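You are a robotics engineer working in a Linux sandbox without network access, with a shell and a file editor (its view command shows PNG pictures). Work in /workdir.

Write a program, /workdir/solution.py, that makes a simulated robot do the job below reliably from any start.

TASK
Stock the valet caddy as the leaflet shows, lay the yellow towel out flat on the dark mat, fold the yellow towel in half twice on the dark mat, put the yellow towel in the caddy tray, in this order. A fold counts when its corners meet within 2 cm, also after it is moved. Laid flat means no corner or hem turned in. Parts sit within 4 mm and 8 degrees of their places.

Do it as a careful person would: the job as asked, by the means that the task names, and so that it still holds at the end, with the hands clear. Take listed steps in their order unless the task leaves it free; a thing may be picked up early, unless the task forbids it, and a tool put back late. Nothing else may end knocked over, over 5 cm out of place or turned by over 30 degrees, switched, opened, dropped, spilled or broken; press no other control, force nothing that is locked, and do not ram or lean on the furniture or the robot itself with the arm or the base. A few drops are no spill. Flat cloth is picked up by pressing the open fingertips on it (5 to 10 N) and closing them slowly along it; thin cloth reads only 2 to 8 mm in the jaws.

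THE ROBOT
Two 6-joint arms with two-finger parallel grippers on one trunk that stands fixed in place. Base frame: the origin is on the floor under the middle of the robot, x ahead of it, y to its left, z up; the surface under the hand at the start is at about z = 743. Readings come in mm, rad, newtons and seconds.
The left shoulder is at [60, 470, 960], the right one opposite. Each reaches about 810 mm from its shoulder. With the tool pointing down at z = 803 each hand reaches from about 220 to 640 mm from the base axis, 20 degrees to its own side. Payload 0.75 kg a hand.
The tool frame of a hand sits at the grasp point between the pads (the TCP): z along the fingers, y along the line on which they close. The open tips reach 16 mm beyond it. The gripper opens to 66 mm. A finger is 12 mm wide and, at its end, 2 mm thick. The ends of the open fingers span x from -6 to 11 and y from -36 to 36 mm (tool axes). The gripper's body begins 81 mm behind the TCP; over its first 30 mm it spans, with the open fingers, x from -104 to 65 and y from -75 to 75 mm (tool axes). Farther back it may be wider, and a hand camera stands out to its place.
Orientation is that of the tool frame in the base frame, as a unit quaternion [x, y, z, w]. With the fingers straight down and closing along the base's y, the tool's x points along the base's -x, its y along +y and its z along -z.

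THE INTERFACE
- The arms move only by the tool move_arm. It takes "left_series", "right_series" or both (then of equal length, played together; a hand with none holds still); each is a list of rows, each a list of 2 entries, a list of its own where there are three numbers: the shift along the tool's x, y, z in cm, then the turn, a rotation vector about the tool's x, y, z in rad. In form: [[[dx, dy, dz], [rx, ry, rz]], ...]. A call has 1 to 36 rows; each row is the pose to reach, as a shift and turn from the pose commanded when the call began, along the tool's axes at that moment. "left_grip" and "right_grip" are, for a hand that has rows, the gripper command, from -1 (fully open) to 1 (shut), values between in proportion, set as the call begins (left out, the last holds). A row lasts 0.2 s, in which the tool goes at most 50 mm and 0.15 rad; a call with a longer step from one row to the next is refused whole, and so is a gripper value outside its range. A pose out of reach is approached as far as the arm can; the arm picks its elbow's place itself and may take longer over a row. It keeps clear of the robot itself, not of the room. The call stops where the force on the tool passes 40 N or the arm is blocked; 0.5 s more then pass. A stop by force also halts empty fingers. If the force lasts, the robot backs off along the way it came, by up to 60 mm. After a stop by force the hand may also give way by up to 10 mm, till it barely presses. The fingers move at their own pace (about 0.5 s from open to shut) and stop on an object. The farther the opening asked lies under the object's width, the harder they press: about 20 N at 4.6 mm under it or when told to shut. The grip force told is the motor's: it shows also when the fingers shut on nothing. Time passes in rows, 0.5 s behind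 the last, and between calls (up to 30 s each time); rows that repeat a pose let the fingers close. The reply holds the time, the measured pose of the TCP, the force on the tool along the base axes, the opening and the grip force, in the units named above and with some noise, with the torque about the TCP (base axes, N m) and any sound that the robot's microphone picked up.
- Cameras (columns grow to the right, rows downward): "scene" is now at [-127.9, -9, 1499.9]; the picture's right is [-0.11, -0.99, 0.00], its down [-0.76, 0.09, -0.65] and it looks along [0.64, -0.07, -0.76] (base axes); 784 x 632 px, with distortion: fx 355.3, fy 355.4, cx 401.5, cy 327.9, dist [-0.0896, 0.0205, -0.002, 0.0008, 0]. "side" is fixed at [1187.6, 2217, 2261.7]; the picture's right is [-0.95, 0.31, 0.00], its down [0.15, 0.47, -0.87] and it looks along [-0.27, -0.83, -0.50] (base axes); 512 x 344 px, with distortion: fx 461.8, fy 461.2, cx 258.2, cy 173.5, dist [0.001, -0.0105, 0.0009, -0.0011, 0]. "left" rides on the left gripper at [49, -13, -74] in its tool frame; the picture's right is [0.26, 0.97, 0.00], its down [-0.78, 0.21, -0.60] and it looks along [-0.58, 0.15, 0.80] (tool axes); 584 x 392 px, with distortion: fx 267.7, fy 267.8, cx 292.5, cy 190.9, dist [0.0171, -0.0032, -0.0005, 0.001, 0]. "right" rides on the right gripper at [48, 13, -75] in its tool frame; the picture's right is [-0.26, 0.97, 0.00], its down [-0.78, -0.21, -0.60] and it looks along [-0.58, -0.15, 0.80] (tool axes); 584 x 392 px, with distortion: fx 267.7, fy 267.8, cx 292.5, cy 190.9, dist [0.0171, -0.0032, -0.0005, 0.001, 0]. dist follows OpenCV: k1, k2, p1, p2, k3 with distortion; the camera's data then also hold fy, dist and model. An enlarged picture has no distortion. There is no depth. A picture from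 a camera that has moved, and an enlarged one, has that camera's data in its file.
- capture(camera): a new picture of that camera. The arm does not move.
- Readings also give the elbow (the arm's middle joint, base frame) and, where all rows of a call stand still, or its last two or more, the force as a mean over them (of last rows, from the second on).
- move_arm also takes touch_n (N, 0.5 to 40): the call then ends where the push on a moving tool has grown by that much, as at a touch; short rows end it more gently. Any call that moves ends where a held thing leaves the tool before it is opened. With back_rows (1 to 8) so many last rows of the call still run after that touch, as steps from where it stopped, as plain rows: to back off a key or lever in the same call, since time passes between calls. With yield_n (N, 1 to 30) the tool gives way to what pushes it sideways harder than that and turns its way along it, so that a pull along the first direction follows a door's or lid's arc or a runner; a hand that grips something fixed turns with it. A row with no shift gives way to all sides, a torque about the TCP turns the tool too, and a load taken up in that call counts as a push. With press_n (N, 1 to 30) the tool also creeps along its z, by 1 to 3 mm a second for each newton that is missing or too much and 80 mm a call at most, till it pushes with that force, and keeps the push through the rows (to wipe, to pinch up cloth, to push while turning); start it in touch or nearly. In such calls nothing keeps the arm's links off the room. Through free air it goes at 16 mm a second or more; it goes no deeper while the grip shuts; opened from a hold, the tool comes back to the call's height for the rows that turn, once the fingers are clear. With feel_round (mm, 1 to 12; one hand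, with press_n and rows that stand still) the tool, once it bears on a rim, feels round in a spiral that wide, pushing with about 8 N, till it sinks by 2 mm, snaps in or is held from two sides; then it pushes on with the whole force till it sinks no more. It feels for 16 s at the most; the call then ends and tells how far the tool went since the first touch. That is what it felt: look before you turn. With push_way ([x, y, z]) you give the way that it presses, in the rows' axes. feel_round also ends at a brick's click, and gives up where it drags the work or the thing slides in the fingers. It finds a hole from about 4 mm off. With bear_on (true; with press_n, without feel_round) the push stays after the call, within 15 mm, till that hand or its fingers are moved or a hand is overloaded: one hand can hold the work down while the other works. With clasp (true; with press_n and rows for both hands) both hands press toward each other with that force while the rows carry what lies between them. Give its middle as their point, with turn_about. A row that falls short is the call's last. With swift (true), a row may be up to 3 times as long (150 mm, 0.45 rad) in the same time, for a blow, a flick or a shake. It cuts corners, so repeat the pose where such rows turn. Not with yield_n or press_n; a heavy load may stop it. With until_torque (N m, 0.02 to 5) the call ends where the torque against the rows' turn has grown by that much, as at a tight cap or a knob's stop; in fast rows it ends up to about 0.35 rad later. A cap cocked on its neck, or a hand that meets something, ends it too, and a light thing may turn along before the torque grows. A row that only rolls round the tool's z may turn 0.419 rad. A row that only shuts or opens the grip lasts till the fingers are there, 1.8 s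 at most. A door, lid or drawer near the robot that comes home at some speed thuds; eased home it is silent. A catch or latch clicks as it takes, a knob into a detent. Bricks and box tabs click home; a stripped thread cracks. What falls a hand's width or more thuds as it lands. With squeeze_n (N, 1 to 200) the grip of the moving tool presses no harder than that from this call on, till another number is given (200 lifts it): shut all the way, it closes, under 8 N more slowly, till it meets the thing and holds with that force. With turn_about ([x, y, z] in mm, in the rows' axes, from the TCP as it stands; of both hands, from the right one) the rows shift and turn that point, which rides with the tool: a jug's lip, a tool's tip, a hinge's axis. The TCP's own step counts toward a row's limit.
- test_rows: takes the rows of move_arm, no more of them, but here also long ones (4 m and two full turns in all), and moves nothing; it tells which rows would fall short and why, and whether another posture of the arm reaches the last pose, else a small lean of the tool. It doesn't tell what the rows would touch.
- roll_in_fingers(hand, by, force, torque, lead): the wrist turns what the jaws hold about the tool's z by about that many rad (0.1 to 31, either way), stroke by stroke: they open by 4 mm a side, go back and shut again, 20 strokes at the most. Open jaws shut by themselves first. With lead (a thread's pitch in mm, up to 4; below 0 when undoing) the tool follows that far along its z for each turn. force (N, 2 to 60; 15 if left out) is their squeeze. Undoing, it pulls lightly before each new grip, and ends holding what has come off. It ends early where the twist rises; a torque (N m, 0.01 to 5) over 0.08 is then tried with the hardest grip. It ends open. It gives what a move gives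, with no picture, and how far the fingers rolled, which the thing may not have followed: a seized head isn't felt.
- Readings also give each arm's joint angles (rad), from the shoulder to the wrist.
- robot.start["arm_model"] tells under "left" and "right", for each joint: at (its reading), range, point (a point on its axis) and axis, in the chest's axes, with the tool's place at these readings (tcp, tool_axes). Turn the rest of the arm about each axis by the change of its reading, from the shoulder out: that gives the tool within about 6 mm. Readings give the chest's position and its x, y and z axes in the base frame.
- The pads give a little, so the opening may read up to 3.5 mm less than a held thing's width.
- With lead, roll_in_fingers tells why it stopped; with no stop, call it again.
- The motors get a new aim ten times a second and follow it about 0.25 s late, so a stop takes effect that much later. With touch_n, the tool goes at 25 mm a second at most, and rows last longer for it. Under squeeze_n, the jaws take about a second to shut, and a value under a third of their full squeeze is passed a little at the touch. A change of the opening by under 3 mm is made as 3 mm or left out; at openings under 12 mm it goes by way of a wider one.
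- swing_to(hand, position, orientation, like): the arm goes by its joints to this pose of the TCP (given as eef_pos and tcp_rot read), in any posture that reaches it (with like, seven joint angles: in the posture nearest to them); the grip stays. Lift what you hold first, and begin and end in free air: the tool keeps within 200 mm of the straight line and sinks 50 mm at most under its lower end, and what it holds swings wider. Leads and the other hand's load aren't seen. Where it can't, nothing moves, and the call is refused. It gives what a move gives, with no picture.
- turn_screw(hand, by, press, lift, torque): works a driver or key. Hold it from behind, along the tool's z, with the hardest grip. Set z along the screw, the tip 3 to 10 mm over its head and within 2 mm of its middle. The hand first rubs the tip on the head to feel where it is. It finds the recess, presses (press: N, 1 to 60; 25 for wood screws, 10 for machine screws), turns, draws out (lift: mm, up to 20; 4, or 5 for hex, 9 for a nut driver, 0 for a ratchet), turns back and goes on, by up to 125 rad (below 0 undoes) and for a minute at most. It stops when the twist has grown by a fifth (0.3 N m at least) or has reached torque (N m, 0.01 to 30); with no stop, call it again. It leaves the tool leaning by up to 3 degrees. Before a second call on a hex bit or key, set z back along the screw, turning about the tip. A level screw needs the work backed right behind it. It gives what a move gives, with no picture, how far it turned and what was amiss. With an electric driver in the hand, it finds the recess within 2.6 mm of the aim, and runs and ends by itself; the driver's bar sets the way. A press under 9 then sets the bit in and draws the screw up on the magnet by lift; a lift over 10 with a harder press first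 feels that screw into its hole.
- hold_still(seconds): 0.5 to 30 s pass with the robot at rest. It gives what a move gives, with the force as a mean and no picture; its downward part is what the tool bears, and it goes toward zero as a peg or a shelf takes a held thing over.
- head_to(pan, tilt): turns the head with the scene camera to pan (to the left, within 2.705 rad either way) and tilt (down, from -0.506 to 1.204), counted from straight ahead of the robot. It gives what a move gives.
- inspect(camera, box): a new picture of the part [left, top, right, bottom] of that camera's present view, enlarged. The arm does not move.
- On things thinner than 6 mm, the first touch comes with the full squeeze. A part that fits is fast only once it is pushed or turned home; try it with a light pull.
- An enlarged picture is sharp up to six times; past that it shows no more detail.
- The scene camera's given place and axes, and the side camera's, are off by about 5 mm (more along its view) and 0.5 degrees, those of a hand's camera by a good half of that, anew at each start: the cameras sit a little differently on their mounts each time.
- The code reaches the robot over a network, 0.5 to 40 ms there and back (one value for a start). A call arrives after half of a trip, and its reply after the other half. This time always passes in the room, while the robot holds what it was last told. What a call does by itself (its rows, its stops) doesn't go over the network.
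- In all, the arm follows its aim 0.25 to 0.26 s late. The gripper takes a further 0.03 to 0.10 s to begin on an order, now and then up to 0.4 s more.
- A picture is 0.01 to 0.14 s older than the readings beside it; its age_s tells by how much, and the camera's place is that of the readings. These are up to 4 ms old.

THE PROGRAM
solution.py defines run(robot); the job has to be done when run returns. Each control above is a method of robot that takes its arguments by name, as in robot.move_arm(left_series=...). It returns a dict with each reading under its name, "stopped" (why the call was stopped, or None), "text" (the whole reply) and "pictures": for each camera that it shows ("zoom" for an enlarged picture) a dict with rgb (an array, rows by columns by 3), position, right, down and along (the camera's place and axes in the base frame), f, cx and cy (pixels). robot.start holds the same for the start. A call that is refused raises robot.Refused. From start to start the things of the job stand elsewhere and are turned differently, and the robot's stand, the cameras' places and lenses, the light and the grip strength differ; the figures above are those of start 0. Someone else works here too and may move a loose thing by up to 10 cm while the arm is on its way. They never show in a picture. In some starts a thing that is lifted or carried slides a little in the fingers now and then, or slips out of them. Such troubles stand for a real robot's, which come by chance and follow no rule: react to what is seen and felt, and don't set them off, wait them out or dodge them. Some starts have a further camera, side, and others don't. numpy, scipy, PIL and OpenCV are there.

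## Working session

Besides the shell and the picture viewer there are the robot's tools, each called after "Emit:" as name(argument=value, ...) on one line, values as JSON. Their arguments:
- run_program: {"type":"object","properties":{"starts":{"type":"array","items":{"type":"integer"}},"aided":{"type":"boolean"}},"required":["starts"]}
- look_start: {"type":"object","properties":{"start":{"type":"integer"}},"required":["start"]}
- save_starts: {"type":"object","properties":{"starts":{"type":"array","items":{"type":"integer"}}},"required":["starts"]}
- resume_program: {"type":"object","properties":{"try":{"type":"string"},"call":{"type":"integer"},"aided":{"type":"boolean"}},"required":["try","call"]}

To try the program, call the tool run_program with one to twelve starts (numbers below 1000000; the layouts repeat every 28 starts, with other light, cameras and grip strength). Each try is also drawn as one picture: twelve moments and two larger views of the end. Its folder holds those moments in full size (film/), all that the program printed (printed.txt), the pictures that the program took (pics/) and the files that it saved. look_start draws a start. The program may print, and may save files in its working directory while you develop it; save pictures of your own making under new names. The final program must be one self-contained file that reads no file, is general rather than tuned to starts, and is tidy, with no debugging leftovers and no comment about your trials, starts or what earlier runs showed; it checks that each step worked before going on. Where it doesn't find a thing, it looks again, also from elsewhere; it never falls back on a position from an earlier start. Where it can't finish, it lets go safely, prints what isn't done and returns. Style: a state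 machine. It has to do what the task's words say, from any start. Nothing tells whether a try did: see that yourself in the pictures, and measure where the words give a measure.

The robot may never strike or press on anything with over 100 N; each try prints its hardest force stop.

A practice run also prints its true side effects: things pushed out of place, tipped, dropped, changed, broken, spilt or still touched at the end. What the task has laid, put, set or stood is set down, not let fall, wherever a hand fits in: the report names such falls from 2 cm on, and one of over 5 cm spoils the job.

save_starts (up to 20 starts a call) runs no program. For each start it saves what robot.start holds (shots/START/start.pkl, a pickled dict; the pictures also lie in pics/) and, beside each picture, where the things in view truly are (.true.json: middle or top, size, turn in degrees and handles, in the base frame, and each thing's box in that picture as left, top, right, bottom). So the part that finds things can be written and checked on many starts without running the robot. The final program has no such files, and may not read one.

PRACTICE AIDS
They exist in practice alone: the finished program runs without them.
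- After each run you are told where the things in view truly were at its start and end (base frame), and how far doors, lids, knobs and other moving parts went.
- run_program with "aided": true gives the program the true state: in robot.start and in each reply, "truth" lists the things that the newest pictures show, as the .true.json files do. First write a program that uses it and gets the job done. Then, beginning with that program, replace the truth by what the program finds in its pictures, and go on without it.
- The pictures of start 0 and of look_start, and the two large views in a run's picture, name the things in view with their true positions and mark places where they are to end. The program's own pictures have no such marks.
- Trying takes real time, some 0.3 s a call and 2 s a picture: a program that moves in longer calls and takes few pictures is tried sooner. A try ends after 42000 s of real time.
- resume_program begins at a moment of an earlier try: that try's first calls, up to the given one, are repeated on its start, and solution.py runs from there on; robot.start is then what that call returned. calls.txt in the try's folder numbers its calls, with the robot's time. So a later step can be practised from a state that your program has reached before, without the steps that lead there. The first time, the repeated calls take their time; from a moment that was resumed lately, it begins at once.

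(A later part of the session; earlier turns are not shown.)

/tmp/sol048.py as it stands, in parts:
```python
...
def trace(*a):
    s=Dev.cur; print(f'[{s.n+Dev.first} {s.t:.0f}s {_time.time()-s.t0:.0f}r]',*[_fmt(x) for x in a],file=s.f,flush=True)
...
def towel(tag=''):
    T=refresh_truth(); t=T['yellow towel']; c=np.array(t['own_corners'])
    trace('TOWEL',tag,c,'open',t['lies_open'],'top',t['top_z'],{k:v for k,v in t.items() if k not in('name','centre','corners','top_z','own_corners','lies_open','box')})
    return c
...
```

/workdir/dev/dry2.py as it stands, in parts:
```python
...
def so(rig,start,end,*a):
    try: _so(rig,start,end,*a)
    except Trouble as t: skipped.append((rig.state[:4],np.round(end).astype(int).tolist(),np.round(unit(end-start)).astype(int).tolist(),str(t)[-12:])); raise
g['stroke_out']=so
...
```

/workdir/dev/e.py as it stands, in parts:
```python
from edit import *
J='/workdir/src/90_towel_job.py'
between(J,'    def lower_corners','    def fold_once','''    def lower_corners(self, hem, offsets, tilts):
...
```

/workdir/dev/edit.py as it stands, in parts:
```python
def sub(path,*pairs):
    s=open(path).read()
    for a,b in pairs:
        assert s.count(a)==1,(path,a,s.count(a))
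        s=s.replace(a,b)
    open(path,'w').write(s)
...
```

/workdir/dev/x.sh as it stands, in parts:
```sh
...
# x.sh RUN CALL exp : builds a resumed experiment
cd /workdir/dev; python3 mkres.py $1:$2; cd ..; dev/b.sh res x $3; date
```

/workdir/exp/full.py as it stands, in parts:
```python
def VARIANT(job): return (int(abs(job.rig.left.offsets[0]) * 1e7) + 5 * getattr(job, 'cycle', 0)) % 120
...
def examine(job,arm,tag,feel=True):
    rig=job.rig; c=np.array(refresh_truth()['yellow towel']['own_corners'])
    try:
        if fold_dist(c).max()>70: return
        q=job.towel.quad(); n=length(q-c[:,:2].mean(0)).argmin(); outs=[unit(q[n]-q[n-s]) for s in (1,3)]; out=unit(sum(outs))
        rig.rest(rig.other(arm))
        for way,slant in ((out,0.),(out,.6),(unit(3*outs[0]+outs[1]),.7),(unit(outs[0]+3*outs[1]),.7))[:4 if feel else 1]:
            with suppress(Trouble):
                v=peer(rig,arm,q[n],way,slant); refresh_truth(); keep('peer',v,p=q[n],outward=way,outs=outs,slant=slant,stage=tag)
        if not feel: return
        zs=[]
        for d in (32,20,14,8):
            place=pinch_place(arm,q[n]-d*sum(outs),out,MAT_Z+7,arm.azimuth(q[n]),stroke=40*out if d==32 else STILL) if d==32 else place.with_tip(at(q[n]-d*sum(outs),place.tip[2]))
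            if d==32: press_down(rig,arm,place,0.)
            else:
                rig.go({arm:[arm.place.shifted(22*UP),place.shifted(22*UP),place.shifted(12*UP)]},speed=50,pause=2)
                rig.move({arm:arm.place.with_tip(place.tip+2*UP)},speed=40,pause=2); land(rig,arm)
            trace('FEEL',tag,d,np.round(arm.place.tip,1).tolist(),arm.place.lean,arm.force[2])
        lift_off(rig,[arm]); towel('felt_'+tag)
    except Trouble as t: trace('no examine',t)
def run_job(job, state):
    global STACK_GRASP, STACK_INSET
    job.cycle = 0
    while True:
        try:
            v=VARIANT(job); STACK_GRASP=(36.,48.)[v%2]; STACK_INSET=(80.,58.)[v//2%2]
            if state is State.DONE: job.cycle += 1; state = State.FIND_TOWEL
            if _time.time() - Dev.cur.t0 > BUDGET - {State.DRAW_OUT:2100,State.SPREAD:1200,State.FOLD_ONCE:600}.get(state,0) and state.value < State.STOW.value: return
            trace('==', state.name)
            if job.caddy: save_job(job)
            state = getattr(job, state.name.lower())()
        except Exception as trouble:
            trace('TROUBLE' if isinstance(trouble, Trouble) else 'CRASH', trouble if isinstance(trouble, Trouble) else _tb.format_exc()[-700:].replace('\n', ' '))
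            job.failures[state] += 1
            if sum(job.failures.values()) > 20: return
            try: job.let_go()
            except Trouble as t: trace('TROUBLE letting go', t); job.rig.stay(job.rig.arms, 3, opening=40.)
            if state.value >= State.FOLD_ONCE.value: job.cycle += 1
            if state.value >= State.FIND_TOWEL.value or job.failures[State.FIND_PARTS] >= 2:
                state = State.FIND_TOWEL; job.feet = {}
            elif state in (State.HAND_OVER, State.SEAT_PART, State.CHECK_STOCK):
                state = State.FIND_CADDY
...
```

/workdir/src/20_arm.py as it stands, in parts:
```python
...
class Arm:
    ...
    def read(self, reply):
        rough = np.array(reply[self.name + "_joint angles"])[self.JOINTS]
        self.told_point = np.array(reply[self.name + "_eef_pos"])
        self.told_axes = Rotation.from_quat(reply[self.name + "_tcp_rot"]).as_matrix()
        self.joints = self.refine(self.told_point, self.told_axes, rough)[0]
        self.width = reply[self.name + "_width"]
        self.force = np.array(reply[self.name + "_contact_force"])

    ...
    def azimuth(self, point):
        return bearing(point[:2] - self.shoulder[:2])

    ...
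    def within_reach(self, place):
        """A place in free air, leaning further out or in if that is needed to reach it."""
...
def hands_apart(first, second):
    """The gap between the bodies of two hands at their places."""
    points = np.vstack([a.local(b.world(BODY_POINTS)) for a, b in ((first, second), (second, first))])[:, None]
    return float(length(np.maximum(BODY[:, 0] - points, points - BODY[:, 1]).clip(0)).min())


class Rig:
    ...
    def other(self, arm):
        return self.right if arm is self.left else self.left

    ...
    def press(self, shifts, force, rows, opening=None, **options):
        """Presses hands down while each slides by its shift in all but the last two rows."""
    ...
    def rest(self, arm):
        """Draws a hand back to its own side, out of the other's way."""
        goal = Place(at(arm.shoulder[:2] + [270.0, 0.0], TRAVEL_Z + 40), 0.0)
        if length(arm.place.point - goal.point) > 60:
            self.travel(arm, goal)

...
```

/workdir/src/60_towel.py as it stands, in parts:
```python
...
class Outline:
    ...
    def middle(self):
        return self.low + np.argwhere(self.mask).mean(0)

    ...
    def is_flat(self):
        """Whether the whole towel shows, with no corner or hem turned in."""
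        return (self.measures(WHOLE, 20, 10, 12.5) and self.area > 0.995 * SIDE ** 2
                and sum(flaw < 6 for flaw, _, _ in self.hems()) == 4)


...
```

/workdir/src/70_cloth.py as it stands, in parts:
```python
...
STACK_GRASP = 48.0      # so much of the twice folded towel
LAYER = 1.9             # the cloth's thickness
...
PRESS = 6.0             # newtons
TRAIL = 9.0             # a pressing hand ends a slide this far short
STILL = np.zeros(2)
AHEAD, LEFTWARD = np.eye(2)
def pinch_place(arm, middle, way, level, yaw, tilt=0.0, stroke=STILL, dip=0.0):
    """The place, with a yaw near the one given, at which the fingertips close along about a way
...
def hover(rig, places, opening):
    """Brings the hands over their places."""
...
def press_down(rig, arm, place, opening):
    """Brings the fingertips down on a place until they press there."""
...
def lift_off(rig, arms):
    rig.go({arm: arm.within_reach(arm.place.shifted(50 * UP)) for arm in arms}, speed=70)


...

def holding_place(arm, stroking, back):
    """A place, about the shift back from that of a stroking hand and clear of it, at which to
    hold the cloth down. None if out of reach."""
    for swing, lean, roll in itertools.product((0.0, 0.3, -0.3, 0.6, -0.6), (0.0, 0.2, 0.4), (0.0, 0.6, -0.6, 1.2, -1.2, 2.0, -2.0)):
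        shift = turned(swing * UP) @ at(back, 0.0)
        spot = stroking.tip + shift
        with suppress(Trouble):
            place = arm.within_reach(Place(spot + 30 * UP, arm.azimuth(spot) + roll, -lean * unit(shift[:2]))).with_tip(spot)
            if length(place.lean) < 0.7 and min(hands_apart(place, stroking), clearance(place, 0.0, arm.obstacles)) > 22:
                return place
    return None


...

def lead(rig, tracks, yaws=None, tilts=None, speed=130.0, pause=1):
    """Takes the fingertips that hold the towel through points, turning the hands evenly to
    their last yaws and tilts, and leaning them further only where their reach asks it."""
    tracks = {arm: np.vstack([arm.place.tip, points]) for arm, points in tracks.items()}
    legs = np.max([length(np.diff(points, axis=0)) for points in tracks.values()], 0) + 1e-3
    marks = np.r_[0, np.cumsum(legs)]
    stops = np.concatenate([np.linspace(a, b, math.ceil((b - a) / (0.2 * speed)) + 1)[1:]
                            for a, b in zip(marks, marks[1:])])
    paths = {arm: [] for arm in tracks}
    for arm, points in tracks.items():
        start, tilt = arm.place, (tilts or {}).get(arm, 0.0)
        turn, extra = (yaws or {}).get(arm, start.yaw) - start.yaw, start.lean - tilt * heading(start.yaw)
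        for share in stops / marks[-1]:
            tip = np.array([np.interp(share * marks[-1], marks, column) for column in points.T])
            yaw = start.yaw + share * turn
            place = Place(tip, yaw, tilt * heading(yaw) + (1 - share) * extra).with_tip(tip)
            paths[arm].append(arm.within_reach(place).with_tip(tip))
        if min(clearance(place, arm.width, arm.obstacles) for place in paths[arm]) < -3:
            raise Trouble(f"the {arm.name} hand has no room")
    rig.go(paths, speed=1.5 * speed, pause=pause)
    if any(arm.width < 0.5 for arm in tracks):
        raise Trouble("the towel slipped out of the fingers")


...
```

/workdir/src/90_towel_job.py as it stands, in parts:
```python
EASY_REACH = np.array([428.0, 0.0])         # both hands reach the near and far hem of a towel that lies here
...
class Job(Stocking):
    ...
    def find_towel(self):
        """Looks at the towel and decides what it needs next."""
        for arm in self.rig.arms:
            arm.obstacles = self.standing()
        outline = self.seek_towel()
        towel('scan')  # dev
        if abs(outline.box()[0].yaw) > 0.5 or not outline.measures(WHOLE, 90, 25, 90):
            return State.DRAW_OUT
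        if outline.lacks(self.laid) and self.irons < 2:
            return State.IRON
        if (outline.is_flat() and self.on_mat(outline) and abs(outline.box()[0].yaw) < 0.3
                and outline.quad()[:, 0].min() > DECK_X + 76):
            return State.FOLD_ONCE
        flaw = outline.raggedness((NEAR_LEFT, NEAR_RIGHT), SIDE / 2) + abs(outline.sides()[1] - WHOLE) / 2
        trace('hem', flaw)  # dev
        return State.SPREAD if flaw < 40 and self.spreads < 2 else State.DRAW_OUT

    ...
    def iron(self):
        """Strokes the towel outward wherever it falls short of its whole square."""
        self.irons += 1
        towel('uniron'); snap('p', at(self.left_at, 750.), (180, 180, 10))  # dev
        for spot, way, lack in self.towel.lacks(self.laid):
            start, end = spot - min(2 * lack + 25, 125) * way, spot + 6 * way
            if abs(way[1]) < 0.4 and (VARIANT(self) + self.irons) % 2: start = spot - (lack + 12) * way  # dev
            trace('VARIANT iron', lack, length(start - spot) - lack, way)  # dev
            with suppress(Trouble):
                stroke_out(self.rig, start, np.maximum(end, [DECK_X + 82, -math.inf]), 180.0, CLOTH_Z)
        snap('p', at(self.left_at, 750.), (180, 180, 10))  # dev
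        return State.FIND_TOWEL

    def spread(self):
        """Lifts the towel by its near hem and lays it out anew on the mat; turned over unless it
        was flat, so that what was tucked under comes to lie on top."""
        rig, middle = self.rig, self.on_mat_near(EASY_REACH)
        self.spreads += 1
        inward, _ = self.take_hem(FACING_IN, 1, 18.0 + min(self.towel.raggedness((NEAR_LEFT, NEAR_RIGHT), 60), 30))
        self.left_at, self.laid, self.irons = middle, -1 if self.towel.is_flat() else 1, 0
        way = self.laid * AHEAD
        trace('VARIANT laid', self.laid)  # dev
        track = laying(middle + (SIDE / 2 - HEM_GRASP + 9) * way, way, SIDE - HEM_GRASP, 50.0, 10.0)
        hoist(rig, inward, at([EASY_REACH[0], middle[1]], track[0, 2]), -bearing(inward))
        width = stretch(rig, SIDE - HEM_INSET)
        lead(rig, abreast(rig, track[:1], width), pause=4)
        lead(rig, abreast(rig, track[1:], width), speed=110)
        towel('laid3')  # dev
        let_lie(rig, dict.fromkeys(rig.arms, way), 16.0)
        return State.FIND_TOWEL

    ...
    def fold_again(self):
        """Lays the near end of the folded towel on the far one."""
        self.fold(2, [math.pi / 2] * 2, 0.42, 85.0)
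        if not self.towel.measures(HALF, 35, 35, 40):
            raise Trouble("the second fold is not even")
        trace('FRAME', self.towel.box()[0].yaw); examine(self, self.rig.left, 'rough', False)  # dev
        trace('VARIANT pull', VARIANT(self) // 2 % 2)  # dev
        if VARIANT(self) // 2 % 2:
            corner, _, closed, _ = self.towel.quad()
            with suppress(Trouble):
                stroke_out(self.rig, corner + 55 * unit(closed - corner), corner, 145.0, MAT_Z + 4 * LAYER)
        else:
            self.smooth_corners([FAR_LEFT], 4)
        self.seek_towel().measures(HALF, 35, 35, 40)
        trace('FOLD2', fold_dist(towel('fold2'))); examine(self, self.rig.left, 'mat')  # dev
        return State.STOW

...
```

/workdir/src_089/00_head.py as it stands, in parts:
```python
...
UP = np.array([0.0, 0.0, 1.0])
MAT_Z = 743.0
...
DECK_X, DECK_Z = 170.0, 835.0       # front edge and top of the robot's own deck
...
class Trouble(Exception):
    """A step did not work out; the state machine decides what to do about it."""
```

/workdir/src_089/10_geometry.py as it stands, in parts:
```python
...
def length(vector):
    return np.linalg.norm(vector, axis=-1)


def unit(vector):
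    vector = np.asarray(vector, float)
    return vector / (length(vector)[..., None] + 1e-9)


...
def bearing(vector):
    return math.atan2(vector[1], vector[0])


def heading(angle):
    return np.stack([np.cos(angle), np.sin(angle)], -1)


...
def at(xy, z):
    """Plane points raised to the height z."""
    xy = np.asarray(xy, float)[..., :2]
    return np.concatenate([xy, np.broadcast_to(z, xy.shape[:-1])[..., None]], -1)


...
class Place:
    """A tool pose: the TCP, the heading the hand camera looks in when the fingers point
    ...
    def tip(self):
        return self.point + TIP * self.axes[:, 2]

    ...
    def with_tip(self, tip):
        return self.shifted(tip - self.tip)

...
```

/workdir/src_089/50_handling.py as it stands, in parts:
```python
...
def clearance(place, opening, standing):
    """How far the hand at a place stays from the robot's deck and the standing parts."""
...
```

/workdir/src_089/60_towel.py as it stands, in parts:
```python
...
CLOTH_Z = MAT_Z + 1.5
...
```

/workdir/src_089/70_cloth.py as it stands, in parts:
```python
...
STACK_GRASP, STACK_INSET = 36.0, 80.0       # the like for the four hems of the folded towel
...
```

```bash
cd /workdir; cat > /tmp/e4.py <<'EOF'
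import sys; sys.path.insert(0,'/workdir/dev')
from edit import *
C='/workdir/src/70_cloth.py'; J='/workdir/src/90_towel_job.py'
s=open(C).read()
i=s.index('def holding_place('); j=s.index('def lead(')
s=s[:i]+'''def holding_place(arm, spot, other):
    """A place at which to hold the cloth down on a spot, clear of the other hand's place; None if out of reach."""
    for lean, roll in itertools.product((0.0, 0.2, 0.4), (0.0, 0.6, -0.6, 1.2, -1.2, 2.0, -2.0)):
        with suppress(Trouble):
            place = Place(spot + 30 * UP, arm.azimuth(spot) + roll, lean * unit(other.tip[:2] - spot[:2]))
            place = arm.within_reach(place).with_tip(spot)
            if length(place.lean) < 0.6 and min(hands_apart(place, other), clearance(place, 0.0, arm.obstacles)) > 22:
                return place
    return None


def stroking_places(rig, end, way, run, back):
    """The places of the hand that holds and of the hand that strokes, in line along about a way."""
    for ahead in heading(bearing(way) + np.array([0.0, 0.3, -0.3, 0.6, -0.6, 0.9, -0.9])):
        start, spot = end[:2] - run * ahead, end[:2] - (run + back) * ahead
        holder, arm = min(itertools.permutations(rig.arms), key=lambda pair: max(
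            length(point - hand.shoulder[:2]) for point, hand in zip((spot, end[:2]), pair)))
        place = pinch_place(arm, start, ahead, end[2], arm.azimuth(start), stroke=run * ahead)
        hold = place and holding_place(holder, at(spot, end[2]), place)
        if hold:
            return {holder: hold, arm: place}
    raise Trouble("the towel is out of reach")


def stroke_out(rig, end, way, run, back):
    """One hand strokes the cloth over a run along a way to an end, while the other holds it down
    so far back from the stroke's start."""
    holder, arm = places = stroking_places(rig, end, way, run, back)
    for hand in places:
        rig.rest(hand)
    hover(rig, places, 0.0)
    press_down(rig, holder, places[holder], 0.0)
    rig.press({holder: STILL}, PRESS + 4, rows=4, bear_on=True)
    press_down(rig, arm, places[arm], 0.0)
    stroke = end[:2] - arm.place.tip[:2]
    h0, a0 = holder.place.tip, arm.place.tip  # dev
    rig.press({arm: stroke + TRAIL * unit(stroke)}, PRESS - 2, rows=4 + int(run / 9))
    trace('  STROKE', arm.name, a0, stroke, 'went', arm.place.tip - a0, arm.force, 'holder', h0, holder.place.tip - h0, holder.force)  # dev
    lift_off(rig, rig.arms)


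'''+s[j:]
open(C,'w').write(s)
sub(J,('''            start, end = spot - min(2 * lack + 25, 125) * way, spot + 6 * way
            if abs(way[1]) < 0.4 and (VARIANT(self) + self.irons) % 2: start = spot - (lack + 12) * way  # dev
            trace('VARIANT iron', lack, length(start - spot) - lack, way)  # dev
            with suppress(Trouble):
                stroke_out(self.rig, start, np.maximum(end, [DECK_X + 82, -math.inf]), 180.0, CLOTH_Z)
''','''            end, run = np.maximum(spot + 6 * way, [DECK_X + 82, -math.inf]), min(2 * lack + 30, 130)
            if abs(way[1]) < 0.4 and (VARIANT(self) + self.irons) % 2: run = lack + 12 + (end - spot) @ way  # dev
            trace('VARIANT iron', lack, run - lack, way)  # dev
            with suppress(Trouble):
                stroke_out(self.rig, at(end, CLOTH_Z), way, run, 170.0)
'''),
('stroke_out(self.rig, corner + 55 * unit(closed - corner), corner, 145.0, MAT_Z + 4 * LAYER)','stroke_out(self.rig, at(corner, MAT_Z + 4 * LAYER), unit(corner - closed), 55.0, 145.0)'),
('self.spreads < 2 else','self.spreads < 2 + outline.is_flat() else'),
('''        self.left_at, self.laid, self.irons = middle, -1 if self.towel.is_flat() else 1, 0
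        way = self.laid * AHEAD
''','''        self.laid, self.irons = -1 if self.towel.is_flat() else 1, 0
        if self.laid > 0:
            middle[1] = max(middle[1], EASY_REACH[1] - 70)
        self.left_at, way = middle, self.laid * AHEAD
'''))
F='/workdir/exp/full.py'
s=open(F).read()
i=s.index("        if not feel: return"); j=s.index("    except Trouble as t: trace('no examine'")
s=s[:i]+s[j:]
s=s.replace("    global STACK_GRASP, STACK_INSET\n","").replace("            v=VARIANT(job); STACK_GRASP=(36.,48.)[v%2]; STACK_INSET=(80.,58.)[v//2%2]\n","")
open(F,'w').write(s)
EOF
python3 /tmp/e4.py; cd dev; sed -i 's/np.round(unit(end-start)).astype(int).tolist()/np.round(start).astype(int).tolist()/' dry2.py; time (seq 0 27 | xargs -n7 -P2 python3 dry2.py -f | cut -c1-160 | grep -v "ok 6 \[\]"; echo 0 5 4 22 | xargs -n2 -P2 python3 dry2.py | cut -c1-260)
```

```text
     ('parts', 'STOW') (11, ('right', [481.0, -480.0, 786.0], 1.69, [0.0, 0.0]))
     ('parts', 'FOLD_AGAIN') (13, ('right', [528.0, -115.0, 825.0], 1.57, [-0.0, 0.42]))
     ('parts', 'STOW') (11, ('right', [465.0, -379.0, 786.0], 2.16, [0.0, 0.0]))
     ('parts', 'STOW') (11, ('right', [378.0, -418.0, 786.0], 1.47, [0.0, -0.0]))
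     ('parts', 'STOW') (11, ('right', [457.0, -402.0, 786.0], 1.94, [-0.0, 0.0]))
     ('parts', 'STOW') (11, ('right', [404.0, -463.0, 786.0], 1.87, [-0.0, 0.0]))
     ('parts', 'STOW') (11, ('right', [407.0, -451.0, 786.0], 1.62, [-0.0, 0.0]))
     ('parts', 'FOLD_ONCE') (14, ('right', [422.0, -119.0, 769.0], -1.57, [-0.0, 0.04]))
     ('parts', 'FOLD_ONCE') (14, ('right', [422.0, -100.0, 769.0], -1.57, [0.0, 0.04]))
     ('parts', 'FOLD_AGAIN') (13, ('right', [528.0, -115.0, 825.0], 1.57, [-0.0, 0.42]))
     ('parts', 'STOW') (11, ('right', [443.0, -478.0, 786.0], 1.4, [0.0, 0.0]))
     ('parts', 'STOW') (11, ('right', [461.0, -521.0, 786.0], 1.88, [0.0, 0.0]))
     ('parts', 'FOLD_ONCE') (14, ('right', [422.0, -85.0, 769.0], -1.57, [0.0, 0.04]))
     ('parts', 'TURN_TOWEL') (12, ('right', [544.0, -118.0, 822.0], -0.0, [0.27, 0.22]))
     ('parts', 'FOLD_AGAIN') (13, ('right', [528.0, -104.0, 825.0], 1.57, [-0.0, 0.42]))
     ('parts', 'STOW') (11, ('right', [432.0, -456.0, 786.0], 1.47, [-0.0, 0.0]))
4 [435.0, -110.0] 2 ok 19 [] 1.15
     ('hands', 'IRON') (3, [([548.0, 52.0, 793.0], -1.12, [0.33, -0.68]), ([378.0, 52.0, 747.0], 1.02, [0.13, 0.21])])
0 [485.0, -110.0] 2 ok 19 [] 1.25
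22 [385.0, 40.0] 2 ok 19 [('IRON',[1,0],[582,9,744],'outofreach')] 1.05
5 [485.0, -160.0] 2 ok 19 [('IRON',[1,1],[617,35,744],'outofreach'),('IRON',[1,-1],[617,-293,744],'outofreach'),('IRON',[1,0],[614,3,744],'outofreach'),('IRON',[1,0],[614,-260,744],'outofreach')] 1.25
real	3m34.862s
user	6m16.223s
sys	0m19.395s
```

```bash
cd /workdir; python3 - <<'EOF'
import sys; sys.path.insert(0,'/workdir/dev')
from edit import *
sub('/workdir/src/70_cloth.py',('''holder.force)  # dev
    lift_off(rig, rig.arms)
''','''holder.force)  # dev
    for hand in (arm, holder):
        rig.rest(hand)
'''))
EOF
dev/b.sh full && cp -r src src_094
```

```text
(no output)
```

Emit:
run_program(starts=[224,225,227,228,229,230,232,235,237,243,244,246], aided=true)

```text
start 224: the program ran to its end; ended at 1997 s after 1088 calls; force stops 0; side effects: none; picture: runs/094_start224/film.png
truly, at the start (base frame, mm): valet caddy middle [484.0, -532.0, 760.0], turned 27.0 degrees; glass cleaner bottle middle [378.0, 299.0, 800.0], turned 156.0 degrees; wax bottle middle [512.0, 391.0, 800.0], turned -160.0 degrees; wheel cleaner bottle middle [388.0, 218.0, 800.0], turned -94.0 degrees; touch-up paint stick middle [352.0, 128.0, 782.0], turned 45.0 degrees; lacquer stick middle [385.0, 359.0, 782.0], turned -57.0 degrees; door seal stick middle [309.0, 306.0, 782.0], turned 166.0 degrees; lock oil stick middle [405.0, 160.0, 782.0], turned -21.0 degrees; yellow towel middle [598.0, 225.0, 760.0], its own corners [[612.0, 260.0, 741.0], [672.0, 174.0, 741.0], [700.0, 210.0, 757.0], [453.0, 243.0, 741.0]], 25% lying open; dark mat top [485.0, -110.0, 743.0], turned -90.0 degrees; caddy tray top [511.0, -585.0, 744.0], turned 27.0 degrees
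truly, at the end (base frame, mm): valet caddy middle [485.0, -532.0, 760.0], turned 27.0 degrees; glass cleaner bottle middle [367.0, -448.0, 808.0], turned 7.0 degrees; wax bottle middle [428.0, -418.0, 808.0], turned 95.0 degrees; wheel cleaner bottle middle [488.0, -387.0, 808.0], turned -64.0 degrees; touch-up paint stick middle [385.0, -505.0, 790.0], turned 32.0 degrees; lacquer stick middle [432.0, -483.0, 790.0], turned 134.0 degrees; door seal stick middle [477.0, -459.0, 790.0], turned 161.0 degrees; lock oil stick middle [523.0, -435.0, 790.0], turned 14.0 degrees; yellow towel middle [414.0, -78.0, 747.0], its own corners [[532.0, 87.0, 756.0], [581.0, -211.0, 747.0], [345.0, -219.0, 749.0], [301.0, 42.0, 753.0]], 81% lying open; dark mat top [485.0, -110.0, 743.0], turned -90.0 degrees; caddy tray top [512.0, -585.0, 744.0], turned 27.0 degrees

start 225: the program ran to its end; ended at 1411 s after 778 calls; force stops 0; side effects: none; picture: runs/094_start225/film.png
truly, at the start (base frame, mm): valet caddy middle [439.0, -522.0, 760.0], turned 40.0 degrees; glass cleaner bottle middle [367.0, 435.0, 800.0], turned 121.0 degrees; wax bottle middle [318.0, 204.0, 800.0], turned -105.0 degrees; wheel cleaner bottle middle [328.0, 309.0, 800.0], turned -101.0 degrees; touch-up paint stick middle [248.0, 214.0, 782.0], turned -25.0 degrees; lacquer stick middle [327.0, 373.0, 782.0], turned 0.0 degrees; door seal stick middle [234.0, 355.0, 782.0], turned 169.0 degrees; lock oil stick middle [272.0, 308.0, 782.0], turned 165.0 degrees; yellow towel middle [555.0, 270.0, 762.0], its own corners [[553.0, 299.0, 741.0], [642.0, 264.0, 749.0], [637.0, 253.0, 774.0], [411.0, 285.0, 743.0]], 24% lying open; dark mat top [435.0, -60.0, 743.0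], turned -90.0 degrees; caddy tray top [477.0, -567.0, 744.0], turned 40.0 degrees
truly, at the end (base frame, mm): valet caddy middle [439.0, -522.0, 760.0], turned 40.0 degrees; glass cleaner bottle middle [305.0, -467.0, 808.0], turned -20.0 degrees; wax bottle middle [359.0, -425.0, 808.0], turned -175.0 degrees; wheel cleaner bottle middle [410.0, -380.0, 808.0], turned 62.0 degrees; touch-up paint stick middle [336.0, -518.0, 790.0], turned 53.0 degrees; lacquer stick middle [377.0, -487.0, 790.0], turned -144.0 degrees; door seal stick middle [415.0, -453.0, 790.0], turned -114.0 degrees; lock oil stick middle [454.0, -420.0, 790.0], turned -110.0 degrees; yellow towel middle [451.0, -4.0, 746.0], its own corners [[265.0, -123.0, 750.0], [360.0, 153.0, 762.0], [568.0, 120.0, 759.0], [564.0, -177.0, 756.0]], 89% lying open; dark mat top [435.0, -60.0, 743.0], turned -90.0 degrees; caddy tray top [477.0, -567.0, 744.0], turned 40.0 degrees; valet leaflet middle [801.0, -222.0, 873.0], turned -86.0 degrees

start 227: the program ran to its end; ended at 2507 s after 1626 calls; force stops 0; side effects: none; picture: runs/094_start227/film.png
truly, at the start (base frame, mm): valet caddy middle [388.0, -419.0, 760.0], turned -96.0 degrees; glass cleaner bottle middle [223.0, 265.0, 800.0], turned 141.0 degrees; wax bottle middle [310.0, 257.0, 800.0], turned -130.0 degrees; wheel cleaner bottle middle [218.0, 481.0, 800.0], turned -55.0 degrees; touch-up paint stick middle [288.0, 331.0, 782.0], turned -143.0 degrees; lacquer stick middle [192.0, 346.0, 782.0], turned 170.0 degrees; door seal stick middle [320.0, 520.0, 782.0], turned -83.0 degrees; lock oil stick middle [383.0, 431.0, 782.0], turned 105.0 degrees; yellow towel middle [491.0, 307.0, 760.0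], its own corners [[504.0, 342.0, 741.0], [582.0, 278.0, 774.0], [580.0, 320.0, 769.0], [343.0, 269.0, 742.0]], 28% lying open; dark mat top [385.0, -10.0, 743.0], turned -90.0 degrees; caddy tray top [329.0, -413.0, 744.0], turned -96.0 degrees
truly, at the end (base frame, mm): valet caddy middle [388.0, -419.0, 760.0], turned -96.0 degrees; glass cleaner bottle middle [522.0, -363.0, 808.0], turned -43.0 degrees; wax bottle middle [514.0, -432.0, 808.0], turned 159.0 degrees; wheel cleaner bottle middle [508.0, -498.0, 808.0], turned -129.0 degrees; touch-up paint stick middle [463.0, -349.0, 790.0], turned 111.0 degrees; lacquer stick middle [458.0, -400.0, 790.0], turned 68.0 degrees; door seal stick middle [454.0, -451.0, 790.0], turned 132.0 degrees; lock oil stick middle [448.0, -502.0, 790.0], turned -12.0 degrees; yellow towel middle [420.0, -9.0, 746.0], its own corners [[277.0, 132.0, 744.0], [577.0, 150.0, 744.0], [565.0, -162.0, 752.0], [268.0, -164.0, 744.0]], 88% lying open; dark mat top [385.0, -10.0, 743.0], turned -90.0 degrees; caddy tray top [329.0, -413.0, 744.0], turned -96.0 degrees

start 228: the program ran to its end; ended at 1113 s after 651 calls; force stops 0; side effects: none; picture: runs/094_start228/film.png
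truly, at the start (base frame, mm): valet caddy middle [420.0, -564.0, 760.0], turned -47.0 degrees; glass cleaner bottle middle [329.0, 307.0, 800.0], turned -85.0 degrees; wax bottle middle [303.0, 135.0, 800.0], turned -50.0 degrees; wheel cleaner bottle middle [309.0, 224.0, 800.0], turned -102.0 degrees; touch-up paint stick middle [435.0, 355.0, 782.0], turned 176.0 degrees; lacquer stick middle [310.0, 398.0, 782.0], turned 10.0 degrees; door seal stick middle [240.0, 232.0, 782.0], turned -13.0 degrees; lock oil stick middle [396.0, 410.0, 782.0], turned -148.0 degrees; yellow towel middle [501.0, 238.0, 758.0], its own corners [[481.0, 268.0, 742.0], [577.0, 173.0, 762.0], [555.0, 165.0, 769.0], [373.0, 314.0, 741.0]], 31% lying open; dark mat top [435.0, -110.0, 743.0], turned -90.0 degrees; caddy tray top [377.0, -605.0, 744.0], turned -47.0 degrees
truly, at the end (base frame, mm): valet caddy middle [420.0, -564.0, 760.0], turned -47.0 degrees; wax bottle middle [514.0, -477.0, 808.0], turned 139.0 degrees; wheel cleaner bottle middle [561.0, -527.0, 808.0], turned -154.0 degrees; door seal stick middle [488.0, -536.0, 790.0], turned -15.0 degrees; lock oil stick middle [522.0, -573.0, 790.0], turned -173.0 degrees; yellow towel middle [434.0, -70.0, 745.0], its own corners [[277.0, 86.0, 744.0], [278.0, -231.0, 744.0], [585.0, -223.0, 753.0], [573.0, 85.0, 757.0]], 95% lying open; dark mat top [435.0, -110.0, 743.0], turned -90.0 degrees

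start 229: the program ran to its end; ended at 1887 s after 1002 calls; force stops 0; side effects: none; picture: runs/094_start229/film.png
truly, at the start (base frame, mm): valet caddy middle [531.0, -583.0, 760.0], turned -31.0 degrees; glass cleaner bottle middle [467.0, 308.0, 800.0], turned -119.0 degrees; wax bottle middle [324.0, 342.0, 800.0], turned -11.0 degrees; wheel cleaner bottle middle [360.0, 181.0, 800.0], turned 109.0 degrees; touch-up paint stick middle [394.0, 265.0, 782.0], turned -8.0 degrees; lacquer stick middle [330.0, 115.0, 782.0], turned 87.0 degrees; door seal stick middle [343.0, 266.0, 782.0], turned 169.0 degrees; lock oil stick middle [389.0, 118.0, 782.0], turned 159.0 degrees; yellow towel middle [602.0, 248.0, 759.0], its own corners [[578.0, 275.0, 741.0], [691.0, 199.0, 759.0], [647.0, 211.0, 779.0], [491.0, 319.0, 748.0]], 28% lying open; dark mat top [485.0, -160.0, 743.0], turned -90.0 degrees; caddy tray top [501.0, -634.0, 744.0], turned -31.0 degrees
truly, at the end (base frame, mm): valet caddy middle [531.0, -583.0, 760.0], turned -31.0 degrees; glass cleaner bottle middle [537.0, -438.0, 808.0], turned 127.0 degrees; wax bottle middle [595.0, -472.0, 808.0], turned -109.0 degrees; wheel cleaner bottle middle [653.0, -508.0, 808.0], turned 167.0 degrees; touch-up paint stick middle [499.0, -485.0, 790.0], turned -87.0 degrees; lacquer stick middle [544.0, -510.0, 790.0], turned 49.0 degrees; door seal stick middle [588.0, -538.0, 790.0], turned 118.0 degrees; lock oil stick middle [631.0, -563.0, 790.0], turned 147.0 degrees; yellow towel middle [469.0, -78.0, 747.0], its own corners [[544.0, -296.0, 751.0], [336.0, -91.0, 758.0], [526.0, 134.0, 741.0], [359.0, -62.0, 744.0]], 52% lying open; dark mat top [485.0, -160.0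, 743.0], turned -90.0 degrees; caddy tray top [501.0, -634.0, 744.0], turned -31.0 degrees

start 230: the program ran to its end; ended at 1910 s after 1090 calls; force stops 0; side effects: none; picture: runs/094_start230/film.png
truly, at the start (base frame, mm): valet caddy middle [467.0, -399.0, 760.0], turned -69.0 degrees; glass cleaner bottle middle [425.0, 508.0, 800.0], turned -137.0 degrees; wax bottle middle [380.0, 303.0, 800.0], turned -114.0 degrees; wheel cleaner bottle middle [337.0, 534.0, 800.0], turned 111.0 degrees; touch-up paint stick middle [298.0, 329.0, 782.0], turned 84.0 degrees; lacquer stick middle [251.0, 454.0, 782.0], turned -164.0 degrees; door seal stick middle [250.0, 288.0, 782.0], turned 157.0 degrees; lock oil stick middle [332.0, 416.0, 782.0], turned 85.0 degrees; yellow towel middle [593.0, 409.0, 760.0], its own corners [[589.0, 421.0, 743.0], [666.0, 361.0, 750.0], [615.0, 404.0, 771.0], [452.0, 466.0, 741.0]], 27% lying open; dark mat top [435.0, 40.0, 743.0], turned -90.0 degrees; caddy tray top [411.0, -420.0, 744.0], turned -69.0 degrees; valet leaflet middle [758.0, -6.0, 873.0], turned -88.0 degrees
truly, at the end (base frame, mm): valet caddy middle [467.0, -399.0, 760.0], turned -69.0 degrees; glass cleaner bottle middle [562.0, -290.0, 808.0], turned -54.0 degrees; wax bottle middle [585.0, -354.0, 808.0], turned 159.0 degrees; wheel cleaner bottle middle [610.0, -419.0, 808.0], turned 43.0 degrees; touch-up paint stick middle [503.0, -303.0, 790.0], turned 38.0 degrees; lacquer stick middle [521.0, -351.0, 790.0], turned 162.0 degrees; door seal stick middle [540.0, -400.0, 790.0], turned 164.0 degrees; lock oil stick middle [557.0, -446.0, 790.0], turned 32.0 degrees; yellow towel middle [428.0, 16.0, 745.0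], its own corners [[266.0, -125.0, 744.0], [571.0, -154.0, 752.0], [590.0, 155.0, 754.0], [283.0, 186.0, 751.0]], 94% lying open; dark mat top [435.0, 40.0, 743.0], turned -90.0 degrees; caddy tray top [411.0, -420.0, 744.0], turned -69.0 degrees; valet leaflet middle [758.0, -6.0, 873.0], turned -88.0 degrees

start 232: the program ran to its end; ended at 2580 s after 1409 calls; force stops 0; side effects: none; picture: runs/094_start232/film.png
truly, at the start (base frame, mm): valet caddy middle [418.0, -484.0, 760.0], turned 16.0 degrees; glass cleaner bottle middle [352.0, 355.0, 800.0], turned -101.0 degrees; wax bottle middle [267.0, 320.0, 800.0], turned 60.0 degrees; wheel cleaner bottle middle [342.0, 247.0, 800.0], turned -127.0 degrees; touch-up paint stick middle [411.0, 451.0, 782.0], turned -54.0 degrees; lacquer stick middle [260.0, 202.0, 782.0], turned -94.0 degrees; door seal stick middle [275.0, 434.0, 782.0], turned -127.0 degrees; lock oil stick middle [251.0, 258.0, 782.0], turned -72.0 degrees; yellow towel middle [545.0, 288.0, 758.0], its own corners [[516.0, 324.0, 747.0], [651.0, 238.0, 764.0], [570.0, 306.0, 780.0], [425.0, 338.0, 741.0]], 27% lying open; dark mat top [435.0, -60.0, 743.0], turned -90.0 degrees; caddy tray top [434.0, -541.0, 744.0], turned 16.0 degrees; valet leaflet middle [786.0, -292.0, 873.0], turned -99.0 degrees
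truly, at the end (base frame, mm): valet caddy middle [418.0, -484.0, 760.0], turned 16.0 degrees; glass cleaner bottle middle [318.0, -381.0, 808.0], turned 173.0 degrees; wax bottle middle [382.0, -361.0, 808.0], turned 63.0 degrees; wheel cleaner bottle middle [448.0, -344.0, 808.0], turned -114.0 degrees; touch-up paint stick middle [326.0, -440.0, 790.0], turned -123.0 degrees; lacquer stick middle [374.0, -426.0, 790.0], turned -47.0 degrees; door seal stick middle [424.0, -411.0, 790.0], turned 43.0 degrees; lock oil stick middle [472.0, -397.0, 790.0], turned -4.0 degrees; yellow towel middle [459.0, -36.0, 745.0], its own corners [[324.0, -197.0, 744.0], [303.0, 117.0, 744.0], [610.0, 110.0, 752.0], [602.0, -188.0, 756.0]], 91% lying open; dark mat top [435.0, -60.0, 743.0], turned -90.0 degrees; caddy tray top [435.0, -541.0, 744.0], turned 16.0 degrees

start 235: the program ran to its end; ended at 2113 s after 1150 calls; force stops 0; side effects: none; picture: runs/094_start235/film.png
truly, at the start (base frame, mm): valet caddy middle [420.0, -424.0, 760.0], turned 2.0 degrees; glass cleaner bottle middle [310.0, 481.0, 800.0], turned 83.0 degrees; wax bottle middle [337.0, 301.0, 800.0], turned -98.0 degrees; wheel cleaner bottle middle [327.0, 362.0, 800.0], turned -5.0 degrees; touch-up paint stick middle [391.0, 547.0, 782.0], turned -110.0 degrees; lacquer stick middle [249.0, 292.0, 782.0], turned 141.0 degrees; door seal stick middle [284.0, 423.0, 782.0], turned -159.0 degrees; lock oil stick middle [241.0, 368.0, 782.0], turned 156.0 degrees; yellow towel middle [559.0, 409.0, 760.0], its own corners [[542.0, 449.0, 748.0], [644.0, 395.0, 741.0], [564.0, 388.0, 791.0], [449.0, 488.0, 741.0]], 27% lying open; dark mat top [435.0, 40.0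, 743.0], turned -90.0 degrees; caddy tray top [422.0, -483.0, 744.0], turned 2.0 degrees
truly, at the end (base frame, mm): valet caddy middle [420.0, -424.0, 760.0], turned 2.0 degrees; glass cleaner bottle middle [346.0, -299.0, 808.0], turned -51.0 degrees; wax bottle middle [414.0, -297.0, 808.0], turned 94.0 degrees; wheel cleaner bottle middle [482.0, -294.0, 808.0], turned 32.0 degrees; touch-up paint stick middle [341.0, -358.0, 790.0], turned 160.0 degrees; lacquer stick middle [392.0, -356.0, 790.0], turned 180.0 degrees; door seal stick middle [442.0, -355.0, 790.0], turned 178.0 degrees; lock oil stick middle [494.0, -353.0, 790.0], turned -145.0 degrees; yellow towel middle [394.0, 25.0, 747.0], its own corners [[494.0, 206.0, 756.0], [559.0, -89.0, 760.0], [287.0, -161.0, 748.0], [289.0, 121.0, 754.0]], 81% lying open; dark mat top [435.0, 40.0, 743.0], turned -90.0 degrees; caddy tray top [422.0, -483.0, 744.0], turned 2.0 degrees

start 237: the program ran to its end; ended at 2128 s after 1169 calls; force stops 0; side effects: none; picture: runs/094_start237/film.png
truly, at the start (base frame, mm): valet caddy middle [350.0, -482.0, 760.0], turned 6.0 degrees; glass cleaner bottle middle [272.0, 342.0, 800.0], turned -94.0 degrees; wax bottle middle [360.0, 210.0, 800.0], turned 155.0 degrees; wheel cleaner bottle middle [410.0, 448.0, 800.0], turned 47.0 degrees; touch-up paint stick middle [240.0, 403.0, 782.0], turned 166.0 degrees; lacquer stick middle [335.0, 344.0, 782.0], turned -30.0 degrees; door seal stick middle [299.0, 216.0, 782.0], turned 44.0 degrees; lock oil stick middle [335.0, 411.0, 782.0], turned 80.0 degrees; yellow towel middle [571.0, 299.0, 755.0], its own corners [[570.0, 306.0, 741.0], [650.0, 271.0, 741.0], [536.0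, 232.0, 763.0], [431.0, 387.0, 741.0]], 31% lying open; dark mat top [435.0, -60.0, 743.0], turned -90.0 degrees; caddy tray top [356.0, -541.0, 744.0], turned 6.0 degrees
truly, at the end (base frame, mm): valet caddy middle [350.0, -482.0, 760.0], turned 6.0 degrees; glass cleaner bottle middle [268.0, -364.0, 808.0], turned -177.0 degrees; wax bottle middle [336.0, -355.0, 808.0], turned 84.0 degrees; wheel cleaner bottle middle [404.0, -349.0, 808.0], turned 80.0 degrees; touch-up paint stick middle [267.0, -422.0, 790.0], turned 177.0 degrees; lacquer stick middle [318.0, -416.0, 790.0], turned -30.0 degrees; door seal stick middle [368.0, -411.0, 790.0], turned 70.0 degrees; lock oil stick middle [419.0, -405.0, 790.0], turned 111.0 degrees; yellow towel middle [327.0, -51.0, 751.0], its own corners [[407.0, 115.0, 751.0], [475.0, -163.0, 764.0], [256.0, -191.0, 744.0], [293.0, 65.0, 744.0]], 60% lying open; dark mat top [435.0, -60.0, 743.0], turned -90.0 degrees; caddy tray top [356.0, -541.0, 744.0], turned 6.0 degrees

start 243: the program ran to its end; ended at 2161 s after 1172 calls; force stops 0; side effects: none; picture: runs/094_start243/film.png
truly, at the start (base frame, mm): valet caddy middle [394.0, -407.0, 760.0], turned 88.0 degrees; glass cleaner bottle middle [368.0, 267.0, 800.0], turned -125.0 degrees; wax bottle middle [517.0, 468.0, 800.0], turned -104.0 degrees; wheel cleaner bottle middle [398.0, 511.0, 800.0], turned -166.0 degrees; touch-up paint stick middle [316.0, 440.0, 782.0], turned 60.0 degrees; lacquer stick middle [269.0, 238.0, 782.0], turned -70.0 degrees; door seal stick middle [329.0, 363.0, 782.0], turned -35.0 degrees; lock oil stick middle [248.0, 300.0, 782.0], turned -169.0 degrees; yellow towel middle [554.0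, 319.0, 761.0], its own corners [[557.0, 332.0, 741.0], [646.0, 289.0, 757.0], [552.0, 248.0, 761.0], [417.0, 368.0, 741.0]], 29% lying open; dark mat top [435.0, -10.0, 743.0], turned -90.0 degrees; caddy tray top [453.0, -408.0, 744.0], turned 88.0 degrees
truly, at the end (base frame, mm): valet caddy middle [394.0, -407.0, 760.0], turned 88.0 degrees; glass cleaner bottle middle [264.0, -470.0, 808.0], turned -161.0 degrees; wax bottle middle [267.0, -403.0, 808.0], turned 148.0 degrees; wheel cleaner bottle middle [269.0, -335.0, 808.0], turned -3.0 degrees; touch-up paint stick middle [324.0, -481.0, 790.0], turned 71.0 degrees; lacquer stick middle [326.0, -431.0, 790.0], turned -141.0 degrees; door seal stick middle [326.0, -380.0, 790.0], turned -127.0 degrees; lock oil stick middle [328.0, -328.0, 790.0], turned -48.0 degrees; yellow towel middle [446.0, 14.0, 745.0], its own corners [[290.0, 170.0, 746.0], [592.0, 158.0, 762.0], [615.0, -135.0, 744.0], [301.0, -146.0, 745.0]], 92% lying open; dark mat top [435.0, -10.0, 743.0], turned -90.0 degrees; caddy tray top [453.0, -408.0, 744.0], turned 88.0 degrees

start 244: the program ran to its end; ended at 2448 s after 1288 calls; force stops 0; side effects: none; picture: runs/094_start244/film.png
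truly, at the start (base frame, mm): valet caddy middle [442.0, -457.0, 760.0], turned -96.0 degrees; glass cleaner bottle middle [334.0, 312.0, 800.0], turned -152.0 degrees; wax bottle middle [422.0, 144.0, 800.0], turned -100.0 degrees; wheel cleaner bottle middle [424.0, 393.0, 800.0], turned -161.0 degrees; touch-up paint stick middle [341.0, 148.0, 782.0], turned 133.0 degrees; lacquer stick middle [357.0, 252.0, 782.0], turned 65.0 degrees; door seal stick middle [359.0, 421.0, 782.0], turned -88.0 degrees; lock oil stick middle [314.0, 201.0, 782.0], turned -76.0 degrees; yellow towel middle [632.0, 224.0, 761.0], its own corners [[600.0, 220.0, 742.0], [721.0, 210.0, 750.0], [721.0, 235.0, 778.0], [493.0, 199.0, 741.0]], 24% lying open; dark mat top [485.0, -110.0, 743.0], turned -90.0 degrees; caddy tray top [383.0, -451.0, 744.0], turned -96.0 degrees
truly, at the end (base frame, mm): valet caddy middle [442.0, -457.0, 760.0], turned -96.0 degrees; glass cleaner bottle middle [575.0, -401.0, 808.0], turned 52.0 degrees; wax bottle middle [568.0, -468.0, 808.0], turned 178.0 degrees; wheel cleaner bottle middle [562.0, -536.0, 808.0], turned 140.0 degrees; touch-up paint stick middle [518.0, -388.0, 790.0], turned 47.0 degrees; lacquer stick middle [513.0, -438.0, 790.0], turned 3.0 degrees; door seal stick middle [508.0, -489.0, 790.0], turned 156.0 degrees; lock oil stick middle [503.0, -540.0, 790.0], turned 142.0 degrees; yellow towel middle [432.0, -6.0, 748.0], its own corners [[539.0, -170.0, 744.0], [304.0, -135.0, 744.0], [295.0, 147.0, 741.0], [584.0, 135.0, 757.0]], 81% lying open; dark mat top [485.0, -110.0, 743.0], turned -90.0 degrees; caddy tray top [383.0, -451.0, 744.0], turned -96.0 degrees; valet leaflet middle [798.0, -309.0, 873.0], turned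 -107.0 degrees

start 246: the program ran to its end; ended at 1884 s after 1096 calls; force stops 0; side effects: none; picture: runs/094_start246/film.png
truly, at the start (base frame, mm): valet caddy middle [368.0, -381.0, 760.0], turned 96.0 degrees; glass cleaner bottle middle [381.0, 509.0, 800.0], turned -90.0 degrees; wax bottle middle [316.0, 302.0, 800.0], turned -78.0 degrees; wheel cleaner bottle middle [267.0, 369.0, 800.0], turned -158.0 degrees; touch-up paint stick middle [245.0, 478.0, 782.0], turned 22.0 degrees; lacquer stick middle [320.0, 549.0, 782.0], turned 67.0 degrees; door seal stick middle [235.0, 297.0, 782.0], turned -115.0 degrees; lock oil stick middle [242.0, 551.0, 782.0], turned 16.0 degrees; yellow towel middle [487.0, 389.0, 760.0], its own corners [[457.0, 408.0, 742.0], [575.0, 330.0, 754.0], [560.0, 341.0, 775.0], [354.0, 404.0, 742.0]], 23% lying open; dark mat top [385.0, 40.0, 743.0], turned -90.0 degrees; caddy tray top [427.0, -375.0, 744.0], turned 96.0 degrees; valet leaflet middle [733.0, -43.0, 873.0], turned -95.0 degrees
truly, at the end (base frame, mm): valet caddy middle [368.0, -381.0, 760.0], turned 96.0 degrees; glass cleaner bottle middle [248.0, -462.0, 808.0], turned -154.0 degrees; wax bottle middle [242.0, -394.0, 808.0], turned 177.0 degrees; wheel cleaner bottle middle [235.0, -327.0, 808.0], turned 77.0 degrees; touch-up paint stick middle [307.0, -464.0, 790.0], turned 87.0 degrees; lacquer stick middle [302.0, -413.0, 790.0], turned -73.0 degrees; door seal stick middle [297.0, -362.0, 790.0], turned 20.0 degrees; lock oil stick middle [292.0, -311.0, 790.0], turned -145.0 degrees; yellow towel middle [296.0, 260.0, 757.0], its own corners [[419.0, 271.0, 749.0], [310.0, 159.0, 751.0], [276.0, 120.0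, 761.0], [349.0, 223.0, 748.0]], 25% lying open; dark mat top [385.0, 40.0, 743.0], turned -90.0 degrees; caddy tray top [427.0, -375.0, 744.0], turned 96.0 degrees
```

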